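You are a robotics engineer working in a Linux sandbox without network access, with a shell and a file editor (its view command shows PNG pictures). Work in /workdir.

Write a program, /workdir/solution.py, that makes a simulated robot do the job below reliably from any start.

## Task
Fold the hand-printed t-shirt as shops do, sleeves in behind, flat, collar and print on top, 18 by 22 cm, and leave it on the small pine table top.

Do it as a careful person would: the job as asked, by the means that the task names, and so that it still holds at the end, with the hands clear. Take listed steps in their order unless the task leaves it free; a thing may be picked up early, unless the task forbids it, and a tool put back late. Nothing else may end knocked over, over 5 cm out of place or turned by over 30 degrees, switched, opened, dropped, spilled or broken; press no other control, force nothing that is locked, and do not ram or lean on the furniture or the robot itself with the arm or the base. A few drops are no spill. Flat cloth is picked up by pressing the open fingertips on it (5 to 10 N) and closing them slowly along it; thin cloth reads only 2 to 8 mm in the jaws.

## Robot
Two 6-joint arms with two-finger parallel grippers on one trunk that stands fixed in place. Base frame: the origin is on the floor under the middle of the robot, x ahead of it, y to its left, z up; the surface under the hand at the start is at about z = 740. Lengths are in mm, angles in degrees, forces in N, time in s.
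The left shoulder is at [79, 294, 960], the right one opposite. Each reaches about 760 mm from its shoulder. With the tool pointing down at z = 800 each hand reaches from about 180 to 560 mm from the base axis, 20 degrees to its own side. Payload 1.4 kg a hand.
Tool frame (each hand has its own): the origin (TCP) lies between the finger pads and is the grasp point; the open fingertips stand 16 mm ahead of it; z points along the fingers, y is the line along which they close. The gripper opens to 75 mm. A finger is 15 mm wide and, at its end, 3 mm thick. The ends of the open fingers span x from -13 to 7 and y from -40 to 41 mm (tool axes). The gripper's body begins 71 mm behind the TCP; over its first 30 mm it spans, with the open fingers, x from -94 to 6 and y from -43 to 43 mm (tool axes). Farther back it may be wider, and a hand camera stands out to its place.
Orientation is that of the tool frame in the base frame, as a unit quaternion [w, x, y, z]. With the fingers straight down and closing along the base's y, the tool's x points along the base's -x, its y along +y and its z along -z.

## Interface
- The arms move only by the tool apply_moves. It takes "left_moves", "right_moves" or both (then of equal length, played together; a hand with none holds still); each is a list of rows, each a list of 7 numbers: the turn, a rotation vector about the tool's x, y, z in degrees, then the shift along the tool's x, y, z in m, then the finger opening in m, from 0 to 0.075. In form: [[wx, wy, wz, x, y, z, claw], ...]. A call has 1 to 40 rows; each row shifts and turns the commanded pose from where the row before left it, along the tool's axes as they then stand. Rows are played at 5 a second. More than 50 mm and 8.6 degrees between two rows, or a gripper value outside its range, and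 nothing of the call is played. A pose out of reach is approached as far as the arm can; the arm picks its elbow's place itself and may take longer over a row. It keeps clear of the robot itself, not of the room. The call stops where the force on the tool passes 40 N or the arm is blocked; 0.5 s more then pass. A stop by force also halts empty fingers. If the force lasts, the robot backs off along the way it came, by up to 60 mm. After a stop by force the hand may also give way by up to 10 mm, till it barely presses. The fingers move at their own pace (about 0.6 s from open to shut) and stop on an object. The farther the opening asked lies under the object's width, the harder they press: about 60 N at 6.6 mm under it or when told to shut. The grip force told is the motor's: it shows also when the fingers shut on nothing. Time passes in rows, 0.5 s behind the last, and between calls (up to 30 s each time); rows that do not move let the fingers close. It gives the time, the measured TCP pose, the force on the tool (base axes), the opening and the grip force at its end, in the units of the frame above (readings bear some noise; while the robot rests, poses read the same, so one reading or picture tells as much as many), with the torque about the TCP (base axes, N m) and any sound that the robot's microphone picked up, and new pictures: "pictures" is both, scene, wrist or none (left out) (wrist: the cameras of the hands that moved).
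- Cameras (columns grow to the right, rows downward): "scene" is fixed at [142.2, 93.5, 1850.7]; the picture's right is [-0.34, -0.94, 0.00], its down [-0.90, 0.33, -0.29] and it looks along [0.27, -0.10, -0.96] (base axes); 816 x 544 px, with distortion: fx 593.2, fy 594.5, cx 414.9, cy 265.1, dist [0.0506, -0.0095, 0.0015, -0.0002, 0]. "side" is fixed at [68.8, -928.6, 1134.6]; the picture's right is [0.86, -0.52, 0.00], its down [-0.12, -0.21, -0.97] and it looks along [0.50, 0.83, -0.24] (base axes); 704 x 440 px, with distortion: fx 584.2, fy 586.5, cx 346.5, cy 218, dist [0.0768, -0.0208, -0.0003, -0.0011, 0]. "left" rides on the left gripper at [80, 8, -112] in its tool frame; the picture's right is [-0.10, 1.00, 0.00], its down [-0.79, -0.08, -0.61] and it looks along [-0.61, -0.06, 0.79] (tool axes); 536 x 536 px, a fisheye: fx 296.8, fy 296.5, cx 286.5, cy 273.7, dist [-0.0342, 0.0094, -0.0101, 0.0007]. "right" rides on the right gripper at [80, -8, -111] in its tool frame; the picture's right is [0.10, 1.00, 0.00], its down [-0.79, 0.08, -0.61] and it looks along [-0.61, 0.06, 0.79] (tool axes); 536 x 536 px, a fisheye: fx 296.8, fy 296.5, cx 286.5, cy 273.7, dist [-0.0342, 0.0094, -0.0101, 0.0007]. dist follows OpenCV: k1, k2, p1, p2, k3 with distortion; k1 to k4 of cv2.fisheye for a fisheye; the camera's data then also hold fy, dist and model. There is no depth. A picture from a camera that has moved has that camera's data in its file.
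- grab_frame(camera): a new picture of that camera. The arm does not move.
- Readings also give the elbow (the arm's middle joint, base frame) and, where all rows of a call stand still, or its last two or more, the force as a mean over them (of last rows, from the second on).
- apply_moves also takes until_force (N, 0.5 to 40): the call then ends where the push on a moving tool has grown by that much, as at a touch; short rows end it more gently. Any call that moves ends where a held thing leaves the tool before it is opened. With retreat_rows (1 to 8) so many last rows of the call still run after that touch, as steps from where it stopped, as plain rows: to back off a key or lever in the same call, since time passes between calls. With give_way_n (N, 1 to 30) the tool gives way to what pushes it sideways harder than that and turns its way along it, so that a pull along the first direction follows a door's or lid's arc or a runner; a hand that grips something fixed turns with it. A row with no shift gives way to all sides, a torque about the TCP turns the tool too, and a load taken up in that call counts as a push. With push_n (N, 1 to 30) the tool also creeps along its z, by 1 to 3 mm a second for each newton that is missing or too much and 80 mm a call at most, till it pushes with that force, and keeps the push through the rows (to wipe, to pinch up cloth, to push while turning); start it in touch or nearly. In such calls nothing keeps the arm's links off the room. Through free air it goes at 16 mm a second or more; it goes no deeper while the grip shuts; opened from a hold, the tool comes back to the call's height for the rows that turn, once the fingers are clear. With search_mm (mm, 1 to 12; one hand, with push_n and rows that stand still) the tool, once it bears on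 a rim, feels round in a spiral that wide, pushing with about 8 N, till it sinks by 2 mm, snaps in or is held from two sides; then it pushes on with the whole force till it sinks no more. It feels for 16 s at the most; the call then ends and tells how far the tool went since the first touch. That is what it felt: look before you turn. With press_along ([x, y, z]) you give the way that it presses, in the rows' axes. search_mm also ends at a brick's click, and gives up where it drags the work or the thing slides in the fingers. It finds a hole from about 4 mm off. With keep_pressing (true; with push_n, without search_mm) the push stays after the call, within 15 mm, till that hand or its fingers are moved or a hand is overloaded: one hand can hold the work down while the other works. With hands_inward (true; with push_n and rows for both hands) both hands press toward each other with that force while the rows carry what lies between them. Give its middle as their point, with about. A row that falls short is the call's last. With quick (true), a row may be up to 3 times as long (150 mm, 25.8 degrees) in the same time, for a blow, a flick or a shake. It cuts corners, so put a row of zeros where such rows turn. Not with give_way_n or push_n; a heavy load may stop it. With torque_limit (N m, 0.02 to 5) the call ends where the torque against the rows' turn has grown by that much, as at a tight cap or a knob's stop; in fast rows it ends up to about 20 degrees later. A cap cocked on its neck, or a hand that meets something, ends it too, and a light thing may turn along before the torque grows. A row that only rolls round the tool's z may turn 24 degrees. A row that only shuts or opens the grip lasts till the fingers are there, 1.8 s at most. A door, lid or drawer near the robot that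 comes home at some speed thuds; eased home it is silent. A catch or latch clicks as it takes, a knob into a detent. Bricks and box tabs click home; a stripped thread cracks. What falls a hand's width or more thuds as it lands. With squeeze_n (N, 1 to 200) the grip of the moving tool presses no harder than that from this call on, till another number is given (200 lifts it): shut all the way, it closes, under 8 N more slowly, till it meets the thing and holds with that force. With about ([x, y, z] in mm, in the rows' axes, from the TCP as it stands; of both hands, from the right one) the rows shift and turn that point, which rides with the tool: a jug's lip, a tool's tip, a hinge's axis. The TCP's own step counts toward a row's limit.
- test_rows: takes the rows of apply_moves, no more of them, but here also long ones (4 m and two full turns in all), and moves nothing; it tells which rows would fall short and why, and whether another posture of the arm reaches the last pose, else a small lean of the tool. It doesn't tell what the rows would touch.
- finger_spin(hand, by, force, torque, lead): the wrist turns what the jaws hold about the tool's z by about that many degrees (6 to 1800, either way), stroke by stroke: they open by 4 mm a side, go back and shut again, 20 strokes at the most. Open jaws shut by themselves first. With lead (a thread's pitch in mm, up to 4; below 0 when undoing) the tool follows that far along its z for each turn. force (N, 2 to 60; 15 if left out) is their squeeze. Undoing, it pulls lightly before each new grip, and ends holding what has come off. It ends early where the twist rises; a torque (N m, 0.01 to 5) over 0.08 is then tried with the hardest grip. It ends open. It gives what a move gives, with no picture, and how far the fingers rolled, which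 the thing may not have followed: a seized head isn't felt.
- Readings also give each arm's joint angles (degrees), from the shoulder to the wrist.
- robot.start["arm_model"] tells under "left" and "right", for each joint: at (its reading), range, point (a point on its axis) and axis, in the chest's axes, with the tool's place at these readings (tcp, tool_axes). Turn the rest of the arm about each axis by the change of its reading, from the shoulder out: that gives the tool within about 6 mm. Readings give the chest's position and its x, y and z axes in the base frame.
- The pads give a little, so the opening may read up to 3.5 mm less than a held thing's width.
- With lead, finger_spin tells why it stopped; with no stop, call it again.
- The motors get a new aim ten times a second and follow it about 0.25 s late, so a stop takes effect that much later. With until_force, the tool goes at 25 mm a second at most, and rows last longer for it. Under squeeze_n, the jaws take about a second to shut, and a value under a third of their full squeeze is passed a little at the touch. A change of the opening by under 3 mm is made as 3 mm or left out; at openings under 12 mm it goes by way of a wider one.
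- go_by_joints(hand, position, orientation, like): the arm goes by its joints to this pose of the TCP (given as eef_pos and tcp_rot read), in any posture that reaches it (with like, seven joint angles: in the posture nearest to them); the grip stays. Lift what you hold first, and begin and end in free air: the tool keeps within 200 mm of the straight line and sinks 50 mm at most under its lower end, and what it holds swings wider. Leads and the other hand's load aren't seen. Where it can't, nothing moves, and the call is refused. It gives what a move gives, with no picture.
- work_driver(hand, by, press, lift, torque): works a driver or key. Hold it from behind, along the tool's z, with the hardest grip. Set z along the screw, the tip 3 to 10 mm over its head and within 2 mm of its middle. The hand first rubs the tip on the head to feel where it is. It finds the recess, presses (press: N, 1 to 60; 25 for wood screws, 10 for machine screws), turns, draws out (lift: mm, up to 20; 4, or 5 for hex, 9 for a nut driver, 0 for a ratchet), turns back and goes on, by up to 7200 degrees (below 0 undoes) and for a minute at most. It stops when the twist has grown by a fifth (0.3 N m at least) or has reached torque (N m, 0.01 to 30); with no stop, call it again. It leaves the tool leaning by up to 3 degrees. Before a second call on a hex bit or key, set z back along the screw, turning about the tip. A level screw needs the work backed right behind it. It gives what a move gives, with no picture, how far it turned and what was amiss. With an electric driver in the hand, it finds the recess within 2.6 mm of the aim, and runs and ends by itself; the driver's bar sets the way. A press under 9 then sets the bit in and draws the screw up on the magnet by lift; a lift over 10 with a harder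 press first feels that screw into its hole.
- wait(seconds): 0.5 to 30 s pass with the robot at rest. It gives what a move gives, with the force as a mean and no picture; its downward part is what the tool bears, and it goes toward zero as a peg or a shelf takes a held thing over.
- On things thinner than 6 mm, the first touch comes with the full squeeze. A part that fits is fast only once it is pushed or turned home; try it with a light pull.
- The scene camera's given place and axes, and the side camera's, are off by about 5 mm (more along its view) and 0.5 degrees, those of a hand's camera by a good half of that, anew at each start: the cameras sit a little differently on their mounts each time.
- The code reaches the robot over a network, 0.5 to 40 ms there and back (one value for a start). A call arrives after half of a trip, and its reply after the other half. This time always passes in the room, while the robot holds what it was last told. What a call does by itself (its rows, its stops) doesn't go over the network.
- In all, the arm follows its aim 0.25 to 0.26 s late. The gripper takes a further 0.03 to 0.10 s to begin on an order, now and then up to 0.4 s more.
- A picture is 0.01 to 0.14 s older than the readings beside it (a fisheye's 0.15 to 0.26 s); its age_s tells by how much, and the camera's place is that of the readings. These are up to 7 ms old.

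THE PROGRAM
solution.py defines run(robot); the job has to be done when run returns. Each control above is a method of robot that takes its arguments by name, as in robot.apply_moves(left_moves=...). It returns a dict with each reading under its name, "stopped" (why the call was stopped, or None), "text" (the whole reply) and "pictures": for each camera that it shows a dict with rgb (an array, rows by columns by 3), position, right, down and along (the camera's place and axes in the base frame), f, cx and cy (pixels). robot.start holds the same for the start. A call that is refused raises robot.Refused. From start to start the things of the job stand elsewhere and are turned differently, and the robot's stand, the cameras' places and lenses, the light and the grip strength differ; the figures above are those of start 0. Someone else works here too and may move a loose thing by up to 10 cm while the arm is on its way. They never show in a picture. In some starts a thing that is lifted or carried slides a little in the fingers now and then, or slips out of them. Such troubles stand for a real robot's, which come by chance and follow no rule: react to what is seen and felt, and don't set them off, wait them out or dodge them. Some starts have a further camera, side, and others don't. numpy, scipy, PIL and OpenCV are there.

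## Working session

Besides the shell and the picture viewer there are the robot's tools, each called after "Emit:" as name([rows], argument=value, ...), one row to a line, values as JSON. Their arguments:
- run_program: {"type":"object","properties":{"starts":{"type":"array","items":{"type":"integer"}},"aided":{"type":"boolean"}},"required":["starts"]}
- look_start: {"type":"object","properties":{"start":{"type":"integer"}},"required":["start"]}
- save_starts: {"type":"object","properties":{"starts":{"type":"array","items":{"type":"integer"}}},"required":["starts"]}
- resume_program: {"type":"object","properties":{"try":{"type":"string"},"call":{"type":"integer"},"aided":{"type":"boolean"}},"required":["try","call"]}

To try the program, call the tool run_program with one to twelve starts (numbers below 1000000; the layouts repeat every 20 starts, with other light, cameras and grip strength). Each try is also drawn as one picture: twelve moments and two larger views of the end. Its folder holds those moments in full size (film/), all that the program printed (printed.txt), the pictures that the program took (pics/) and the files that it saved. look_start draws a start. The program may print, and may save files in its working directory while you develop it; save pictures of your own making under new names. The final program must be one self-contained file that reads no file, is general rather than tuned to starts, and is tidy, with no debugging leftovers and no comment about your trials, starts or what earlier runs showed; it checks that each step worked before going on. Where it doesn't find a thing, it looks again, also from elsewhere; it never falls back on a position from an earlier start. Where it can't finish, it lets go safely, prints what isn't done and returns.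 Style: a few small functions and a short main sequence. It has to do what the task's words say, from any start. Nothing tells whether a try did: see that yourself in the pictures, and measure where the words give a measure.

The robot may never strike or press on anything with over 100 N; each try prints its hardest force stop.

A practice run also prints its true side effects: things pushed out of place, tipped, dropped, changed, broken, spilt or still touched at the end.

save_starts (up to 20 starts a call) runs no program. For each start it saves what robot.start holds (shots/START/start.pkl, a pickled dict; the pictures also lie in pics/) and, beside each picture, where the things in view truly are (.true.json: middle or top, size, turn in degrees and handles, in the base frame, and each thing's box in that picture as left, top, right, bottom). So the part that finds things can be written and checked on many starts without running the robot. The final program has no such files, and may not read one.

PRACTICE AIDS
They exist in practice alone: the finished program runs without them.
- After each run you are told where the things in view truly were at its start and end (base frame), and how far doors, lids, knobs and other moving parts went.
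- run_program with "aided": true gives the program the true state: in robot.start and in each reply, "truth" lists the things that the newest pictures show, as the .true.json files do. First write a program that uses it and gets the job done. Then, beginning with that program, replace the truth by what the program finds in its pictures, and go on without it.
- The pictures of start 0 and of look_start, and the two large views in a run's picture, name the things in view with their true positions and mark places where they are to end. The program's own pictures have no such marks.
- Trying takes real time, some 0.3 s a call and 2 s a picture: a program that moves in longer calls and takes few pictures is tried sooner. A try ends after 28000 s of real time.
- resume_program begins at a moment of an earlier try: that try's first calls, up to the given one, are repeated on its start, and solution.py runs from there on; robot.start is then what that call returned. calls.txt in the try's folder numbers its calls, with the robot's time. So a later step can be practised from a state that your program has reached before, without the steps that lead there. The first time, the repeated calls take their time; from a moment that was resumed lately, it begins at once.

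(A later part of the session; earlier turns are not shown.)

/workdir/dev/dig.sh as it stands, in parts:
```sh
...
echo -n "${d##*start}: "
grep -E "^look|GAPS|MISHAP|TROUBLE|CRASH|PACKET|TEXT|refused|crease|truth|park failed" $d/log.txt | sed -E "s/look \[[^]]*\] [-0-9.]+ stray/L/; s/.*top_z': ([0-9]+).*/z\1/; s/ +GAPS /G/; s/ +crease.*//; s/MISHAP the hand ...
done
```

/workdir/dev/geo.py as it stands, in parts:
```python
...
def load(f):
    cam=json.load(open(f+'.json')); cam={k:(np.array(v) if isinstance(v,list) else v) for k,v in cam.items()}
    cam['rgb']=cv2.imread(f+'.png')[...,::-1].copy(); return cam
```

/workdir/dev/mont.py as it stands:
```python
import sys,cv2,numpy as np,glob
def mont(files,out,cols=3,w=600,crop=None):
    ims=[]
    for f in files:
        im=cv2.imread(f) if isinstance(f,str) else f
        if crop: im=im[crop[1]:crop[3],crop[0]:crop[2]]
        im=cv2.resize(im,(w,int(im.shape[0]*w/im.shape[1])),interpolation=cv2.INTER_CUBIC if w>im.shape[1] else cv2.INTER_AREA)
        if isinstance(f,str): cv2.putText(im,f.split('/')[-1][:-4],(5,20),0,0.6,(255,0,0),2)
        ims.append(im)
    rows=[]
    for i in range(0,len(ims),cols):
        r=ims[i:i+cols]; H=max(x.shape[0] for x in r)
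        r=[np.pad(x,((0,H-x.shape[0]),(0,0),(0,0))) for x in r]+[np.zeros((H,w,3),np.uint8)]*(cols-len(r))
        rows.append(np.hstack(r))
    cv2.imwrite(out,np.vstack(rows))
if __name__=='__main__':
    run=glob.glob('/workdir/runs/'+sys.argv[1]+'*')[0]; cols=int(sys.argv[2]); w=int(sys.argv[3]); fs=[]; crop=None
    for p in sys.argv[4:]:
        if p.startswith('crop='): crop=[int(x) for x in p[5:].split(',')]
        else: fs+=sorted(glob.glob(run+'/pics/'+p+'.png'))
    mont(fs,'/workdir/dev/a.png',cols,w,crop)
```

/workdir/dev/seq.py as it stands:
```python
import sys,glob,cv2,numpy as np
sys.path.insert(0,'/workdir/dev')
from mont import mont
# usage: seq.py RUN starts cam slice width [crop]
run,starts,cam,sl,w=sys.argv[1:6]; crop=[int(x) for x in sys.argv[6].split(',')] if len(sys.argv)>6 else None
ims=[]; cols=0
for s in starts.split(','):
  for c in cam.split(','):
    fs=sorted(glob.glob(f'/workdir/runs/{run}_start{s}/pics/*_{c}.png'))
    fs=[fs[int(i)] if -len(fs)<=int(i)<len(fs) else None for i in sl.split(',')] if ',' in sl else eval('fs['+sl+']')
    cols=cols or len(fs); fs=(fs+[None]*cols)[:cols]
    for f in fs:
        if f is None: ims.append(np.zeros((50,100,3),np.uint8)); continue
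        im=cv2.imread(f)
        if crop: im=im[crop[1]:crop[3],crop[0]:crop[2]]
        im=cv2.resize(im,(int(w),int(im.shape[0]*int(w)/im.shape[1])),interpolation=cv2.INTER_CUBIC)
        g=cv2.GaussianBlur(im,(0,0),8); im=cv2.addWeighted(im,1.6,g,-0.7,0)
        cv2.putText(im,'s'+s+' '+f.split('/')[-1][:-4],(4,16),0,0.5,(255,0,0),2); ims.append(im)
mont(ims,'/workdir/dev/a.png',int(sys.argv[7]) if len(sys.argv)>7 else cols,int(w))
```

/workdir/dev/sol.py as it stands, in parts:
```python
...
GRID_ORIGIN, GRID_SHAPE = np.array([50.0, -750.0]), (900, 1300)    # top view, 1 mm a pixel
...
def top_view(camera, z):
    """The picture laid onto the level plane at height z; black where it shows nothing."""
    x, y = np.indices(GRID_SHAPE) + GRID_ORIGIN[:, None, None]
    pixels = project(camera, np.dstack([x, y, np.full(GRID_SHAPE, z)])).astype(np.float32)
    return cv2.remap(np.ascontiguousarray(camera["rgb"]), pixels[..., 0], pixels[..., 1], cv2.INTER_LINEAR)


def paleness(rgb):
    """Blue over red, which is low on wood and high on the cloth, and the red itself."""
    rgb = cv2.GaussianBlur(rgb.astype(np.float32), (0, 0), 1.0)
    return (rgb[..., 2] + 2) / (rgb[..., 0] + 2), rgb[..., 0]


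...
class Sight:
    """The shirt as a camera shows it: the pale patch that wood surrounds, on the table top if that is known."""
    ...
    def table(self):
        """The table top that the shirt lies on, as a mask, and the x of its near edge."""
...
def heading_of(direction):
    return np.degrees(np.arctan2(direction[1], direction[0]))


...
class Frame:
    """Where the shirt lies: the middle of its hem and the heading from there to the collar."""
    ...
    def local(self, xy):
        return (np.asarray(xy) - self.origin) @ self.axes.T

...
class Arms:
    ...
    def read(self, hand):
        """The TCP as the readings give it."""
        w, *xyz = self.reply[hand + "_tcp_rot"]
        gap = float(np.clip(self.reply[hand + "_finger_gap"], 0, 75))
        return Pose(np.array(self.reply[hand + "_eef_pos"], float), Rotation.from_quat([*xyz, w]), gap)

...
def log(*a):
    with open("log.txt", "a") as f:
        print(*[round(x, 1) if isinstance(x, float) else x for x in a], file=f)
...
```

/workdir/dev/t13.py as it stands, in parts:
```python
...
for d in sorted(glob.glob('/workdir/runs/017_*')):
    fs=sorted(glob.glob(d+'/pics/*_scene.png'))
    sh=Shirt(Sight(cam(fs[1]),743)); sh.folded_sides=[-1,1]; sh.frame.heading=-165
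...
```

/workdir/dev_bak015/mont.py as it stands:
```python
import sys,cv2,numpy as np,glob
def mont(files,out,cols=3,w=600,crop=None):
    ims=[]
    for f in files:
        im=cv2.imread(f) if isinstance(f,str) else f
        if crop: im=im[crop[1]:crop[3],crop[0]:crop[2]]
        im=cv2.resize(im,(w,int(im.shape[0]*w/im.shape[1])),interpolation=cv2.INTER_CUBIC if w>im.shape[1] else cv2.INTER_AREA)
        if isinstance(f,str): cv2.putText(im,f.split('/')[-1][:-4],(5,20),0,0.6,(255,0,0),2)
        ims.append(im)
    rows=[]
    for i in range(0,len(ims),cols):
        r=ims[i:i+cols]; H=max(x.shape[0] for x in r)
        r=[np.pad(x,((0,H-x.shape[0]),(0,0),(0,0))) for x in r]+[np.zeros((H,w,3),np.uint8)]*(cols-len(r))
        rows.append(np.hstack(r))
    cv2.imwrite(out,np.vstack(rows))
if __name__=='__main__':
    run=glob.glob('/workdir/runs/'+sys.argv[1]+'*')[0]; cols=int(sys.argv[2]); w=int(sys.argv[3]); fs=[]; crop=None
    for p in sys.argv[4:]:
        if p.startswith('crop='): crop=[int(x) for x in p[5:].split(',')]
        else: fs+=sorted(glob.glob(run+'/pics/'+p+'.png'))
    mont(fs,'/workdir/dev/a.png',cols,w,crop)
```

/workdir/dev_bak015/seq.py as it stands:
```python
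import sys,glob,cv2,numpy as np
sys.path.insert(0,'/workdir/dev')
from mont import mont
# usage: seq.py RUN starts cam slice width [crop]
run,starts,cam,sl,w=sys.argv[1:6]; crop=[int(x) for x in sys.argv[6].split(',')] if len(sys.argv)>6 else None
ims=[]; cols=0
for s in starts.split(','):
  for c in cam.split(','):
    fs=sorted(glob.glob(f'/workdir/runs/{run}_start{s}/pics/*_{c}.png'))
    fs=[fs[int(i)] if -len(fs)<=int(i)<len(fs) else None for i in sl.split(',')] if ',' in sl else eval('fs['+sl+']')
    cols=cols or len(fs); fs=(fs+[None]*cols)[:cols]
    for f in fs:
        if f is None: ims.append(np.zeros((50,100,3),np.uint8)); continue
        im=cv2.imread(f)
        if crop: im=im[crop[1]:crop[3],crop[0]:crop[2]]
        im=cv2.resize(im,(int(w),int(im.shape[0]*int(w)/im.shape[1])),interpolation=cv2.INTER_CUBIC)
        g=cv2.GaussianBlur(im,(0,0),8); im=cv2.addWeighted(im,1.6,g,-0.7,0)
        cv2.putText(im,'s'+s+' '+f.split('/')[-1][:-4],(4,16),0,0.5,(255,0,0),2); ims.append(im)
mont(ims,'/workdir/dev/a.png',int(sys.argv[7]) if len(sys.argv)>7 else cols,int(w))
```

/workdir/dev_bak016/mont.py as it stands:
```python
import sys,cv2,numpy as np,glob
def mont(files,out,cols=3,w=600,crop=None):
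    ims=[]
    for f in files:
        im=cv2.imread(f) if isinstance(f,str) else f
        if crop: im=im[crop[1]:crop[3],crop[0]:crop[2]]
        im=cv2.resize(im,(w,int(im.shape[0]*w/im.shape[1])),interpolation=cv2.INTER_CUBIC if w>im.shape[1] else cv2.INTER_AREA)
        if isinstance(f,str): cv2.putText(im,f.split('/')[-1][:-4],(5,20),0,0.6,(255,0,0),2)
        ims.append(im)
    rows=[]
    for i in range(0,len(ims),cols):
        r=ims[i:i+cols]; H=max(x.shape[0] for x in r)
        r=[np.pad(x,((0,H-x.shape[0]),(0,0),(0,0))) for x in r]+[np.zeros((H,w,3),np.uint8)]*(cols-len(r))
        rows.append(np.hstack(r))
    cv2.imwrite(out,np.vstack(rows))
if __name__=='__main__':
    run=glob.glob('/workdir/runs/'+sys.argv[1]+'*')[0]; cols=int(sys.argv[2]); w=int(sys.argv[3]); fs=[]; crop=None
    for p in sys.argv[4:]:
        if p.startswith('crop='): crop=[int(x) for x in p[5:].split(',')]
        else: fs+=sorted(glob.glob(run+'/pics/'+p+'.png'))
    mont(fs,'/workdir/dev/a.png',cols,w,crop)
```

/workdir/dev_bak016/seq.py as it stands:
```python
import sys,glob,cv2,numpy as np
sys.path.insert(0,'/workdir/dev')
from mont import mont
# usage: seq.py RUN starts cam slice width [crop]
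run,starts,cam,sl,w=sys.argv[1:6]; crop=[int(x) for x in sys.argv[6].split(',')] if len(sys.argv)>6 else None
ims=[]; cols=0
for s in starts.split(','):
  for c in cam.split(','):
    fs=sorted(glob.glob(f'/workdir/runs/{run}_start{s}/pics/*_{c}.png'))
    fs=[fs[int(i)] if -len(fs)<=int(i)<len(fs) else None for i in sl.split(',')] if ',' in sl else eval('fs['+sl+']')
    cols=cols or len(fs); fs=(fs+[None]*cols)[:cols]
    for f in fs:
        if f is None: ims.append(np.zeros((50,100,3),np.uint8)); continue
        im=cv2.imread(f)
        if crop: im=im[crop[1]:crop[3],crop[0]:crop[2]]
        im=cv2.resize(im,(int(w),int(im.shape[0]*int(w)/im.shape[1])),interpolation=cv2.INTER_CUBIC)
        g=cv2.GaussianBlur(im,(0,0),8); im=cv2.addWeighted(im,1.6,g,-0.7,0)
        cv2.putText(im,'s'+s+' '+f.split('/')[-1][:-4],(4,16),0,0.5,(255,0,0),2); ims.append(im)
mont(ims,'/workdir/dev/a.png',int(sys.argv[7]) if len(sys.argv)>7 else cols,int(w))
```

View /workdir/dev/a.png

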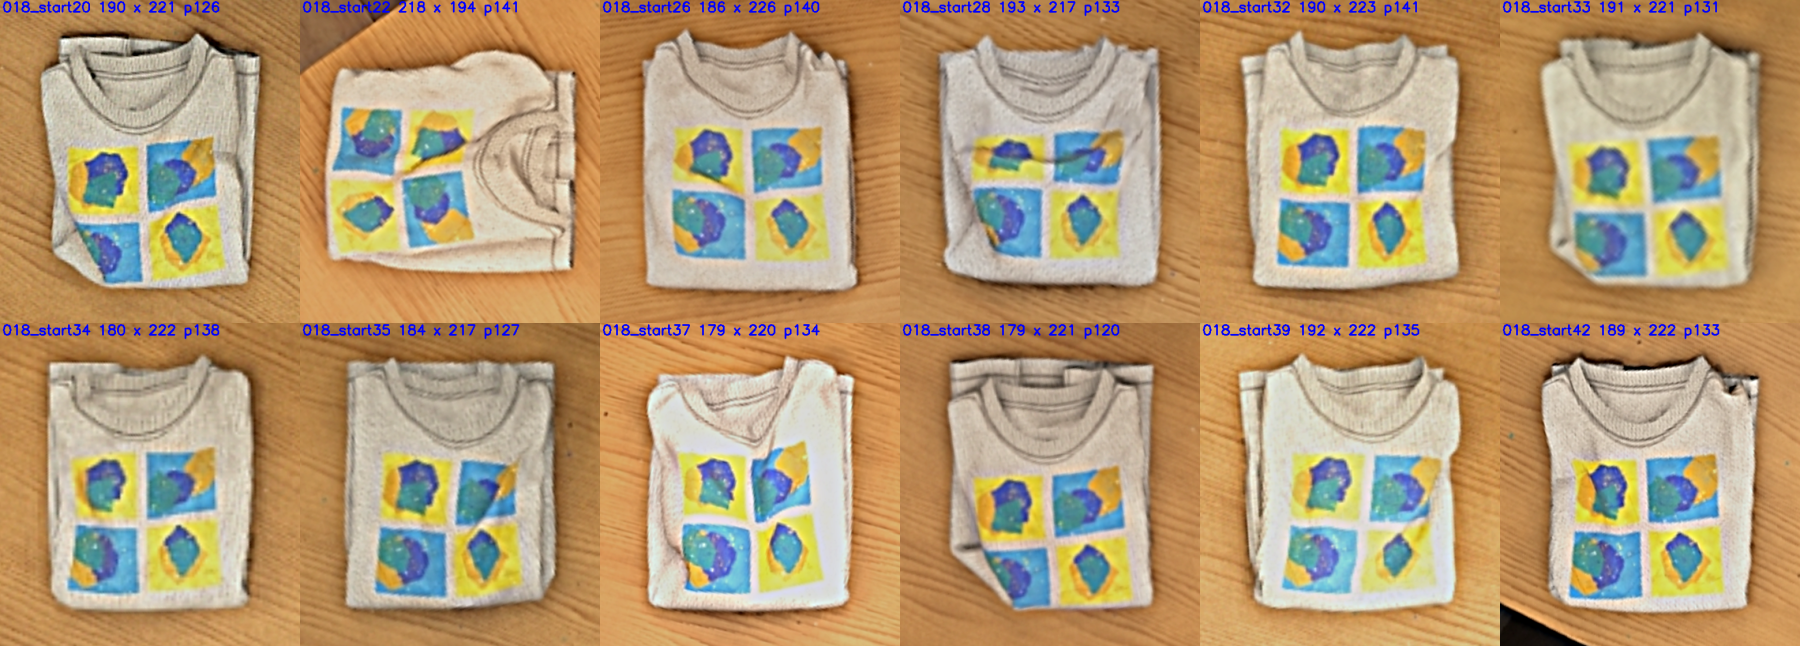

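```bash
cd /workdir && cat > dev/t14.py <<'EOF'
import sys,glob,re,json; sys.path.insert(0,'/workdir/dev')
from mont import mont
import cv2, numpy as np
import sol; from sol import *
sol.log=lambda *a:None; sol.log_look=lambda *a:None
def cam(f):
    c=json.load(open(f[:-4]+'.json')); c={k:(np.array(v) if isinstance(v,list) else v) for k,v in c.items()}; c['rgb']=cv2.imread(f)[...,::-1].copy(); return c
rows=[[],[],[]]
for a in sys.argv[1:]:
    d='/workdir/runs/'+a.replace('_','_start')
    fs=sorted(glob.glob(d+'/pics/*_scene.png')); L=open(d+'/log.txt').read()
    hx,hy=map(float,re.findall(r'hem \[ *([-\d.]+) +([-\d.]+) *\]',L)[-1])
    for r,i in zip(rows,(11,13,14)):
        im=top_view(cam(fs[i]),743)[...,::-1].copy()
        cv2.circle(im,(int(hy-GRID_ORIGIN[1]),int(hx-GRID_ORIGIN[0])),3,(0,0,255),-1)
        im=im[(170 if i==11 else 200):(690 if i==11 else 560),610:930][::-1,::-1].copy()
        g=cv2.GaussianBlur(im,(0,0),7); im=cv2.addWeighted(im,2.0,g,-1.15,0)
        cv2.putText(im,a,(5,20),0,0.6,(255,0,0),2); r.append(im)
mont(sum(rows,[]),'/workdir/dev/a.png',len(rows[0]),300)
EOF
python3 dev/t14.py 018_20 017_20 018_22 018_38 018_33 018_32
```

```text
(no output)
```

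View /workdir/dev/a.png

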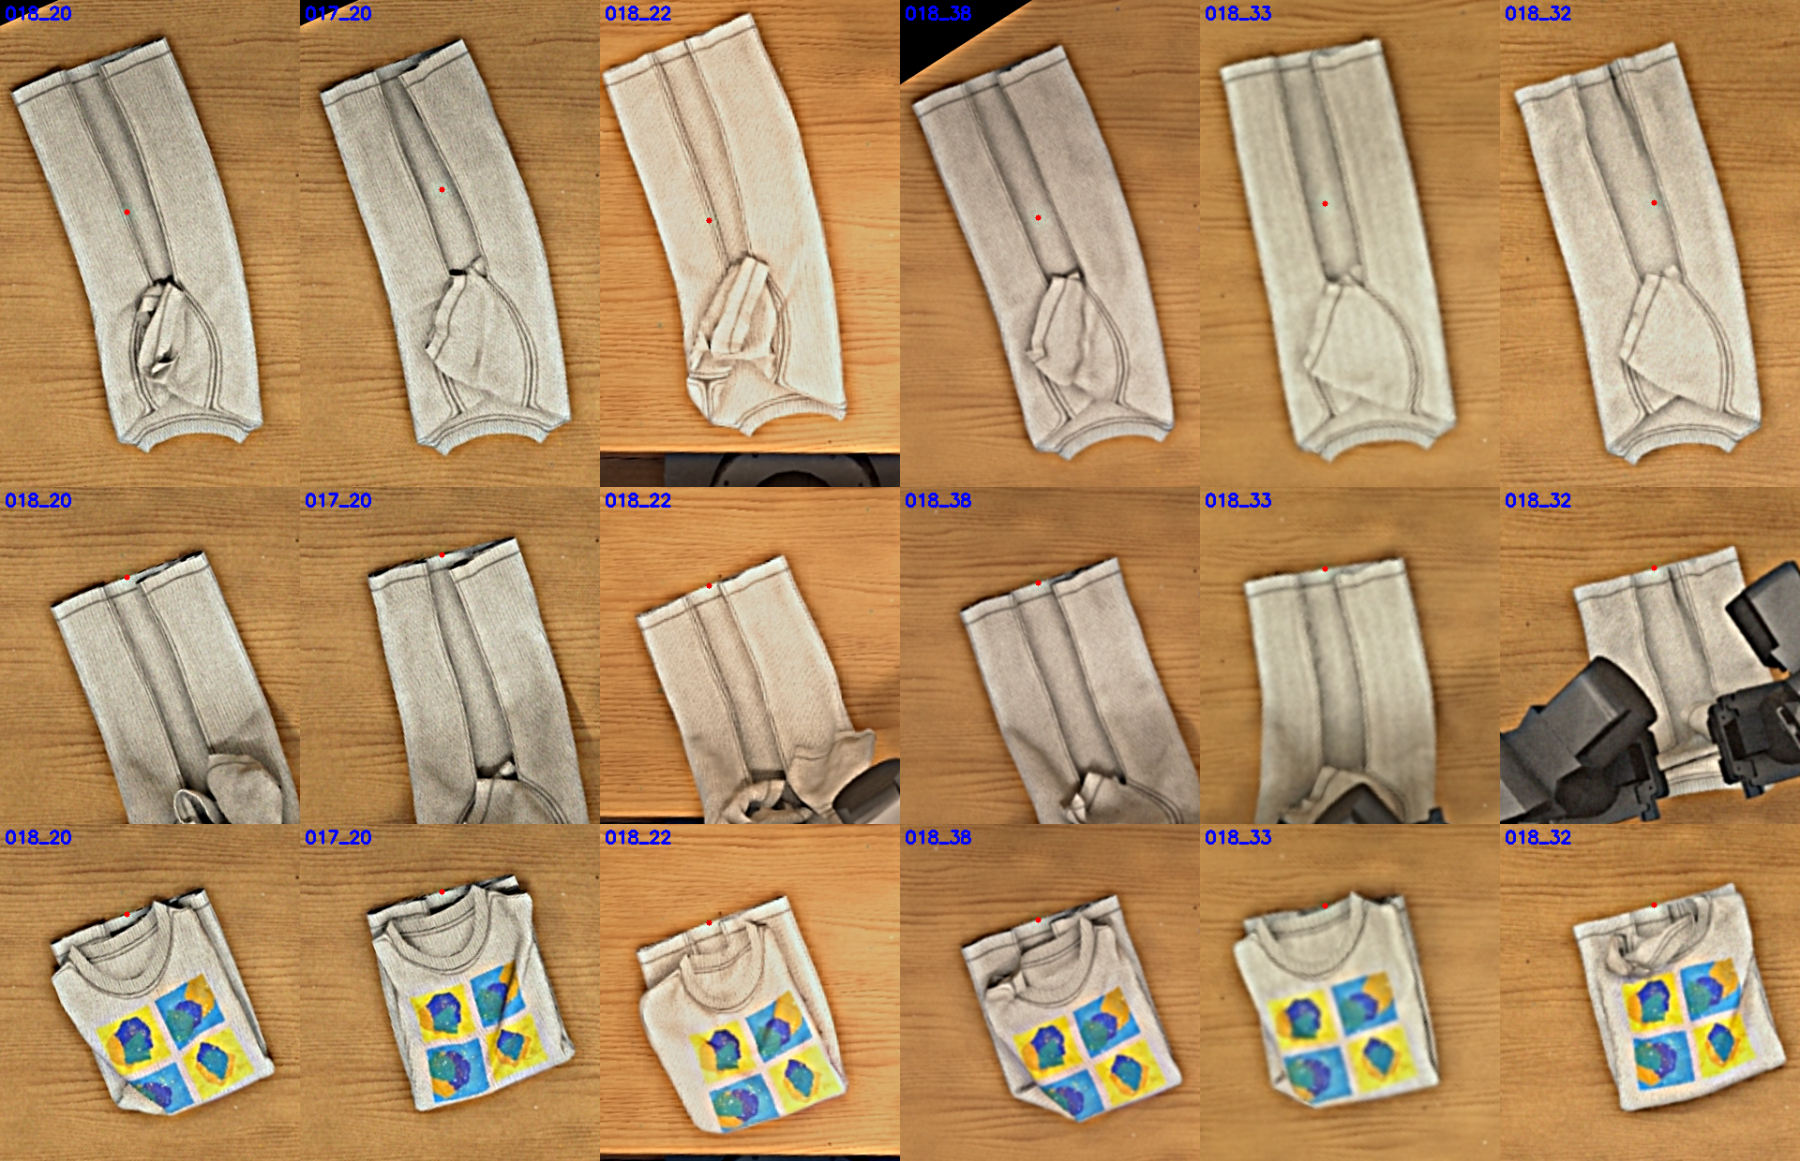

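```bash
cd /workdir && cat > dev/t15.py <<'EOF'
import sys,glob,re,json; sys.path.insert(0,'/workdir/dev')
import cv2, numpy as np
import sol; from sol import *
sol.log=lambda *a:None; sol.log_look=lambda *a:None
def cam(f):
    c=json.load(open(f[:-4]+'.json')); c={k:(np.array(v) if isinstance(v,list) else v) for k,v in c.items()}; c['rgb']=cv2.imread(f)[...,::-1].copy(); return c
R=[]
for d in sorted(sum([glob.glob('/workdir/runs/'+a+'_*') for a in sys.argv[1:]],[])):
    fs=sorted(glob.glob(d+'/pics/*_scene.png')); L=open(d+'/log.txt').read()
    if 'MISHAP' in L or 'hemfit' not in L: continue
    hx,hy=map(float,re.findall(r'hem \[ *([-\d.]+) +([-\d.]+) *\]',L)[-1])
    fit=[float(x) for x in re.findall(r'hemfit \[.*?\] \[(.*?)\]',L)[-1].split()]
    sh=re.findall(r'shoulders (\S+) (\S+)',L)
    head=float(sh[-1][1]) if sh else float(re.findall(r'look \[.*?\] (\S+)',L)[-1])
    F=Frame((hx,hy),head+fit[2])
    calls=open(d+'/calls.txt').read()
    i=14 if len(re.findall(r'^slide',L,re.M))==3 else 12
    s=Sight(cam(fs[i]),766,Sight(cam(fs[1]),743).table()[0])
    pale=paleness(s.rgb)[0][s.mask]; blue=F.local(s.points[pale>1.3*np.median(pale)])
    c=blue.mean(axis=0); w,v=np.linalg.eigh(np.cov(blue.T)); ang=(heading_of(v[:,1]))%180
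    last=L[:L.index('PACKET')]; last=last[last.rindex('hemfit'):]
    offs=[np.array([float(x) for x in m.split()]) for m in re.findall(r'off \[(.*?)\]',last)]
    lo=np.mean(offs[2:4],axis=0)[:2]@F.axes.T
    print(d[-11:],'aside %.0f rot %.0f | print u %.0f v %.0f ang %.0f | lag u %.0f v %.0f'%(fit[1],fit[2],c[0],c[1],ang,*lo)); R.append([fit[1],fit[2],c[0],c[1],ang])
R=np.array(R); print(np.polyfit(R[:,0],R[:,3],1),np.corrcoef(R[:,0],R[:,3])[0,1],R.mean(axis=0),R.std(axis=0))
EOF
python3 dev/t15.py 017; python3 dev/t15.py 018
```

```text
017_start20 aside 6 rot -2 | print u 150 v -6 ang 143 | lag u 2 v -0
017_start21 aside -4 rot 0 | print u 161 v 1 ang 129 | lag u 2 v -0
017_start23 aside 8 rot 2 | print u 142 v -4 ang 136 | lag u 1 v -0
017_start24 aside 4 rot -1 | print u 131 v 0 ang 138 | lag u 2 v -0
017_start25 aside 2 rot -1 | print u 138 v 8 ang 138 | lag u 3 v -0
017_start27 aside 14 rot 4 | print u 147 v -17 ang 111 | lag u 1 v -0
017_start28 aside 12 rot 2 | print u 144 v -15 ang 140 | lag u 1 v -0
017_start29 aside 9 rot -1 | print u 144 v 4 ang 140 | lag u 2 v 2
017_start30 aside 19 rot -2 | print u 141 v -2 ang 143 | lag u 3 v 1
017_start31 aside 6 rot -0 | print u 143 v 7 ang 141 | lag u 2 v -1
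017_start36 aside 9 rot -1 | print u 132 v 5 ang 141 | lag u -1 v -1
[-0.6  3. ] -0.45378294570141364 [  7.6   0.  143.1  -1.6 136.3] [5.9 1.9 7.8 7.8 8.9]
018_start20 aside -17 rot 2 | print u 142 v -9 ang 143 | lag u 2 v 1
018_start22 aside -30 rot 4 | print u 154 v -6 ang 128 | lag u 2 v 2
018_start26 aside -10 rot 0 | print u 149 v -8 ang 111 | lag u 1 v -2
018_start28 aside 2 rot 2 | print u 149 v -7 ang 132 | lag u 2 v 2
018_start32 aside 19 rot -2 | print u 138 v -2 ang 138 | lag u 3 v 1
018_start33 aside -9 rot -3 | print u 136 v 1 ang 137 | lag u 2 v -1
018_start34 aside 13 rot -4 | print u 141 v 4 ang 144 | lag u 3 v -1
018_start35 aside 10 rot 1 | print u 152 v -6 ang 136 | lag u 3 v -1
018_start37 aside -3 rot -0 | print u 153 v -10 ang 154 | lag u 3 v 1
018_start38 aside -7 rot -3 | print u 141 v 7 ang 126 | lag u 3 v 1
018_start39 aside 13 rot -1 | print u 151 v 3 ang 127 | lag u 2 v -0
018_start42 aside -2 rot 0 | print u 138 v -7 ang 139 | lag u -1 v 1
[ 0.1 -3. ] 0.3372315290473771 [ -1.7  -0.3 145.4  -3.3 134.6] [13.6  2.3  6.2  5.5 10.4]
```

```bash
cd /workdir && for s in 20 22 26 28 32 33 34 35 37 38 39 42; do echo -n "$s:$(ls runs/018_start$s/pics/*_side.png 2>/dev/null | wc -l) "; done; python3 dev/seq.py 018 20,33,38,28 side 1:5 450 150,90,570,350
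```

```text
20:8 22:11 26:8 28:8 32:8 33:8 34:8 35:8 37:8 38:8 39:8 42:8 
```

View /workdir/dev/a.png

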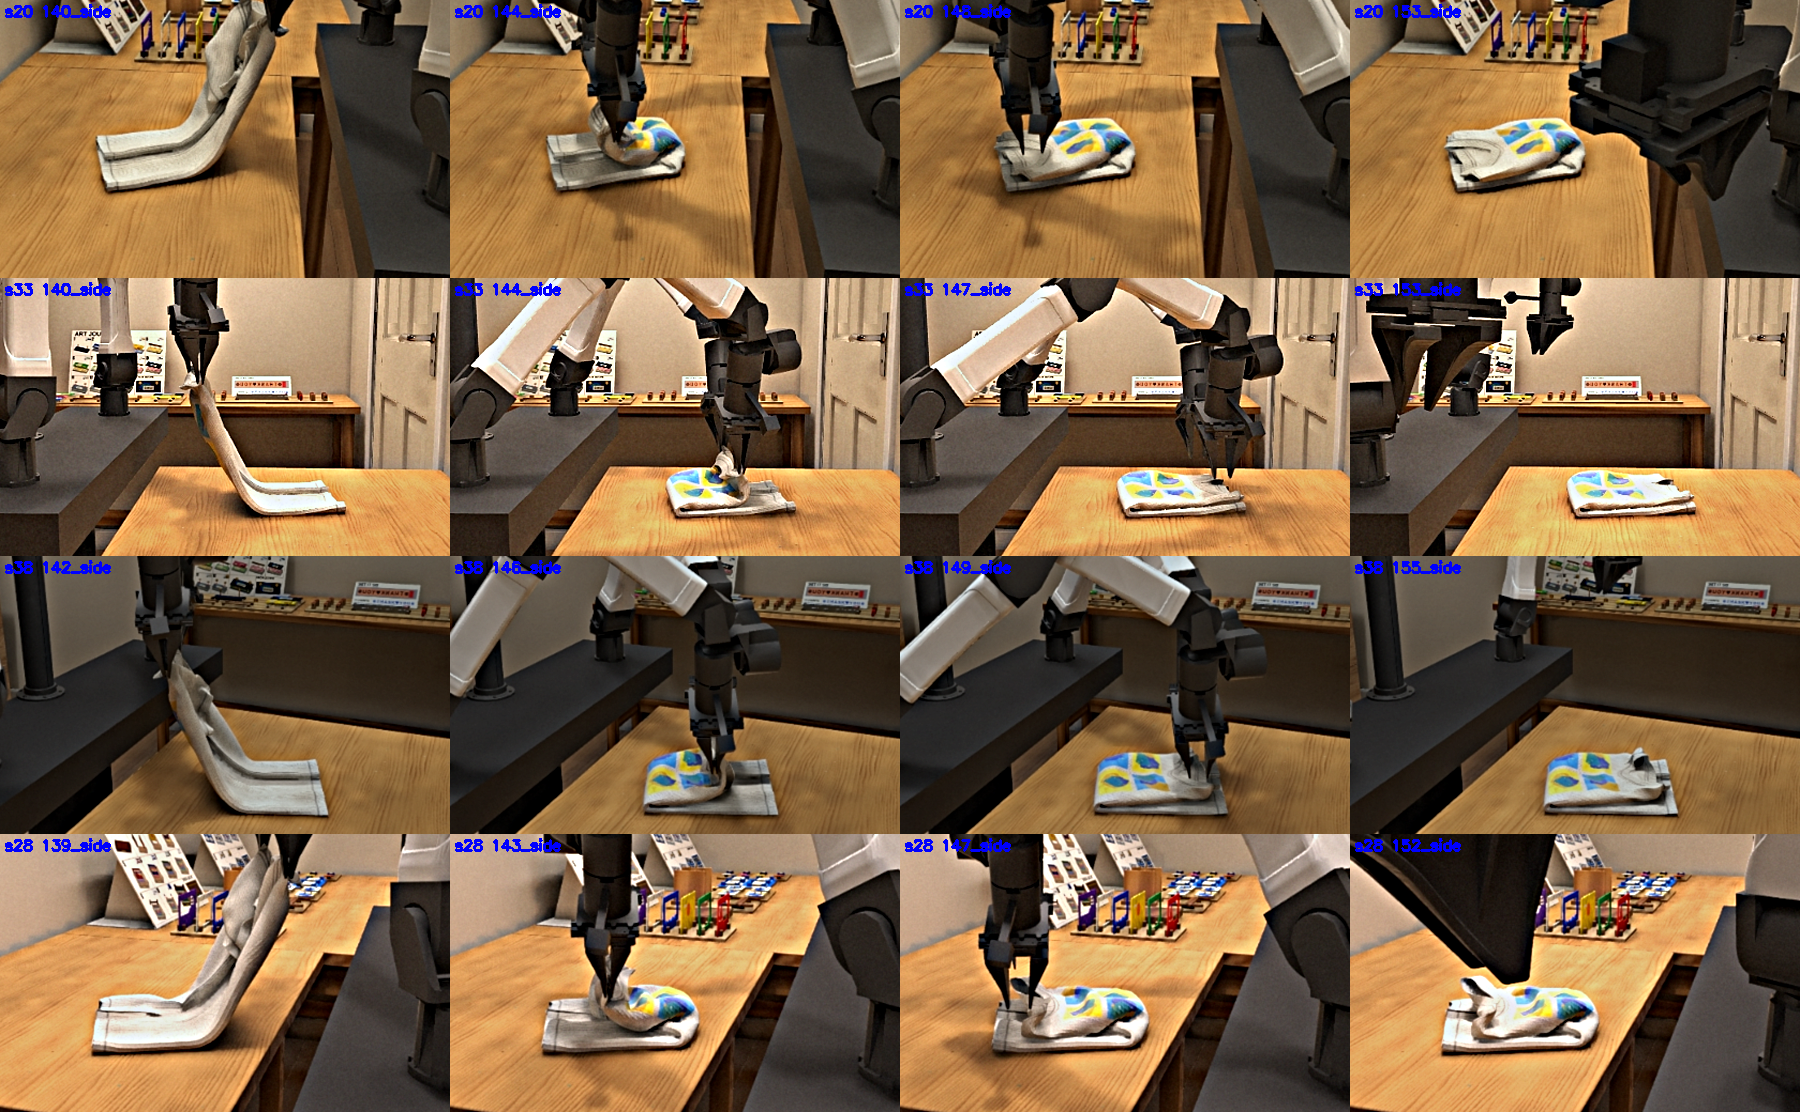

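```bash
cd /workdir && python3 - <<'EOF'
import sys,glob; sys.path.insert(0,'dev')
from mont import mont
import cv2
ims=[]
for d in sorted(glob.glob('runs/017_*')+glob.glob('runs/018_*')):
    im=cv2.imread(sorted(glob.glob(d+'/view_2_*.png'))[-1])[20:280,180:400]
    im=cv2.resize(im,None,fx=1.0,fy=1.0); g=cv2.GaussianBlur(im,(0,0),7); im=cv2.addWeighted(im,2.4,g,-1.55,0)
    cv2.putText(im,d[5:8]+'_'+d.split('start')[1],(3,15),0,0.5,(255,0,0),2); ims.append(im)
mont(ims,'dev/a.png',8,230)
EOF
for s in 017_start2{0,1,2,3,4,9} 018_start{20,22,38,33,32}; do echo -n "$s "; grep -E "sweepz" runs/$s/log.txt | sed -n 6,10p | sed -E 's/ +sweepz //; s/\.[0-9]?//g' | tr -s ' ' | tr -d '\n'; grep "miss right" runs/$s/log.txt | sed -n 2p; done
```

```text
017_start20 [22 28][11 19 ][ 5 13][ 9 19][12 18]   miss right [ 2.8 -0.2 -0.6] stretch 484.9 tilt 1.1
017_start21 [22 29][12 19][ 5 13][ 8 19][11 19]   miss right [ 2.2 -1.3 -2.5] stretch 490.5 tilt 1.3
017_start22 [22 29][12 19][ 4 12][ 8 19][12 19]   miss right [1.8 0.2 0.1] stretch 486.5 tilt 0.9
017_start23 [23 29][12 18][ 5 13][ 8 18][12 20]   miss right [ 2.3 -3.2  3.8] stretch 487.8 tilt 3.2
017_start24 [22 28][11 19][ 5 14][10 19][12 17]   miss right [ 1.3 -1.   5.5] stretch 487.0 tilt 3.1
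017_start29 [22 28][11 19][ 4 13 ][ 9 19][12 20]   miss right [2.5 1.5 3.2] stretch 488.9 tilt 1.6
018_start20 [22 29][12 18][ 5 14][ 9 18][12 19 ]   miss right [ 4.1  0.8 -1. ] stretch 481.7 tilt 1.5
018_start22 [22 28][13 19][ 4 13][ 8 19][11 19]   miss right [2.4 0.7 0.3] stretch 487.1 tilt 6.3
018_start38 [22 29][12 18][ 4 15][ 9 18][12 19]   miss right [ 0.9 -1.   0.7] stretch 470.7 tilt 1.0
018_start33 [21 28][13 19][ 4 14][ 8 17][13 18]   miss right [2.1 1.3 7.4] stretch 476.2 tilt 1.5
018_start32 [22 29][11 18][ 4 12][ 9 18][13 20]   miss right [ 1.8 -0.9  4.7] stretch 489.1 tilt 2.9
```

View /workdir/dev/a.png

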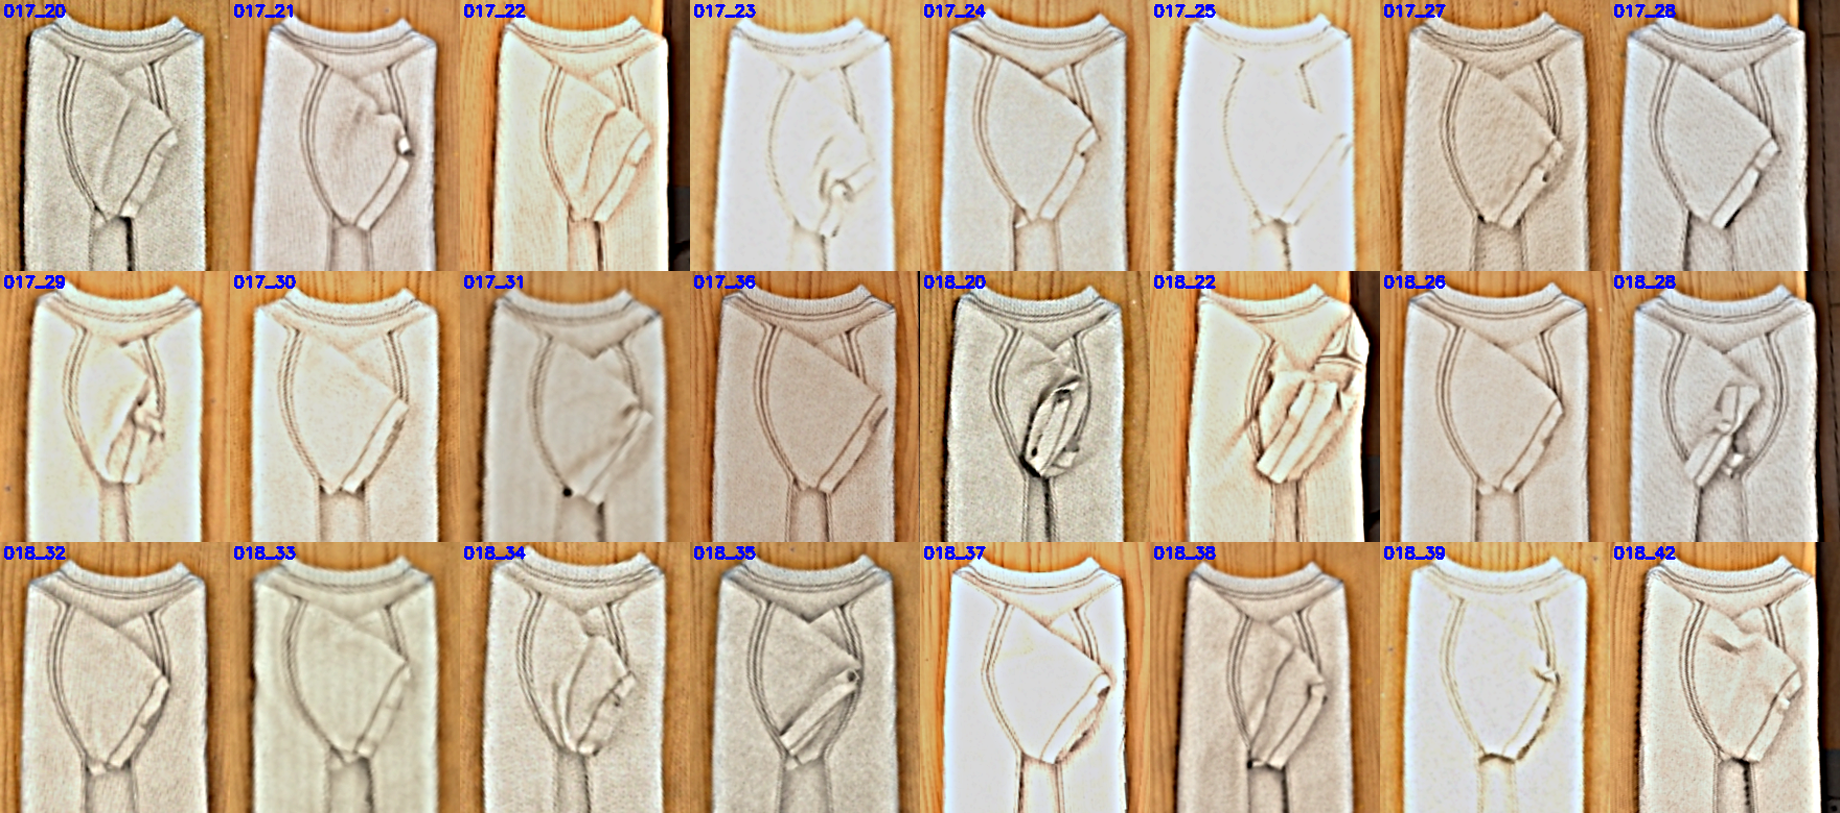

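```bash
cd /workdir && ls runs/018_start20/pics/*_right.png | xargs -n1 basename | tr '\n' ' '; python3 - <<'EOF'
import sys,glob; sys.path.insert(0,'dev')
from mont import mont
import cv2
ims=[]
S=['018_start20','018_start22','018_start28','017_start29','018_start26','018_start33']
for i in (10,11,12):
  for s in S:
    f=sorted(glob.glob(f'runs/{s}/pics/*_right.png'))[i]
    im=cv2.imread(f)[90:430,110:450]; g=cv2.GaussianBlur(im,(0,0),7); im=cv2.addWeighted(im,2.0,g,-1.1,0)
    cv2.putText(im,s+' '+f[-13:-10],(3,15),0,0.5,(255,0,0),2); ims.append(im)
mont(ims,'dev/a.png',6,310)
EOF
```

```text
000_right.png 006_right.png 024_right.png 030_right.png 034_right.png 041_right.png 051_right.png 059_right.png 075_right.png 081_right.png 085_right.png 092_right.png 102_right.png 110_right.png 129_right.png 134_right.png 137_right.png 164_right.png 
```

View /workdir/dev/a.png

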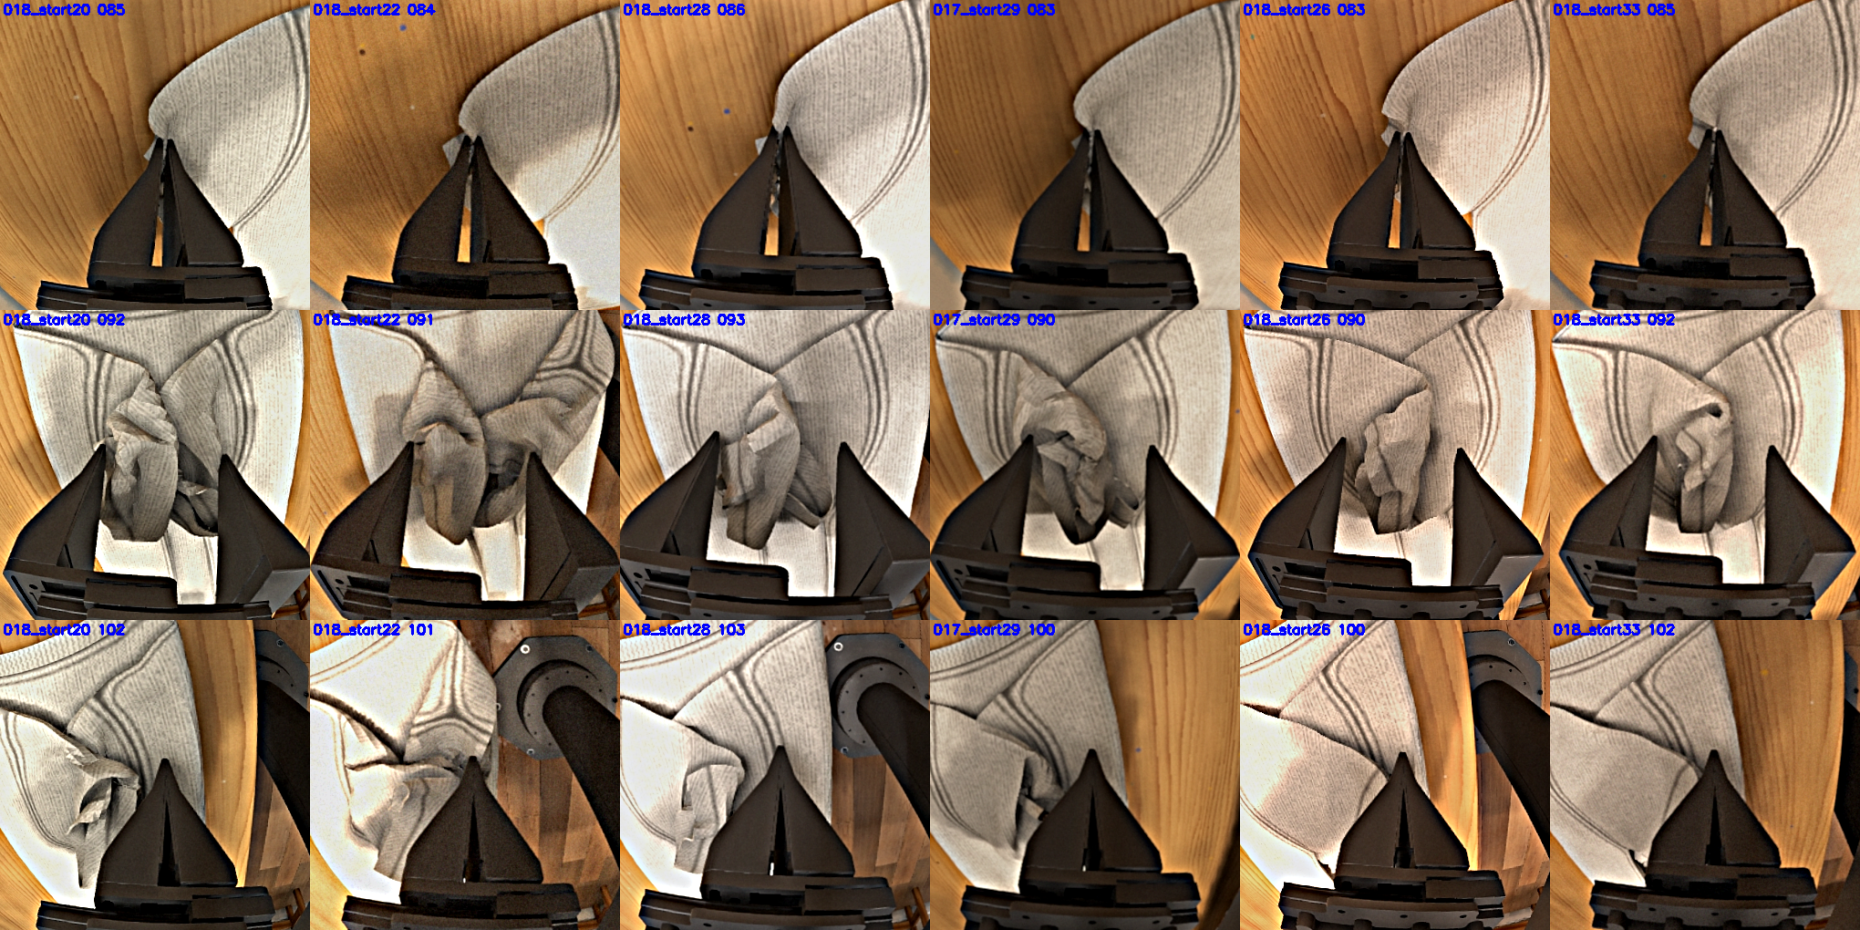

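```bash
cd /workdir && python3 - <<'EOF'
import sys,glob,re; sys.path.insert(0,'dev')
from mont import mont
import cv2
ims=[]
for d in sorted(glob.glob('runs/017_*')+glob.glob('runs/018_*')):
    L=open(d+'/log.txt').read(); cr=re.findall(r'crease \[(.*?)\] pushed \[(.*?)\]',L)[1]
    c=float(cr[0].split()[1]); p=float(cr[1].split()[1])
    im=cv2.imread(sorted(glob.glob(d+'/view_1_*.png'))[-1]); g=cv2.GaussianBlur(im,(0,0),7); im=cv2.addWeighted(im,2.4,g,-1.55,0)
    cv2.line(im,(int(290-c),30),(int(290-c),60),(0,0,255),1); cv2.line(im,(int(290-c),250),(int(290-c),280),(0,0,255),1)
    im=im[20:280,160:390].copy()
    cv2.putText(im,d[5:8]+'_'+d.split('start')[1]+' %.0f %.0f'%(c,p),(3,15),0,0.5,(255,0,0),2); ims.append(im)
mont(ims,'dev/a.png',8,230)
EOF
```

```text
(no output)
```

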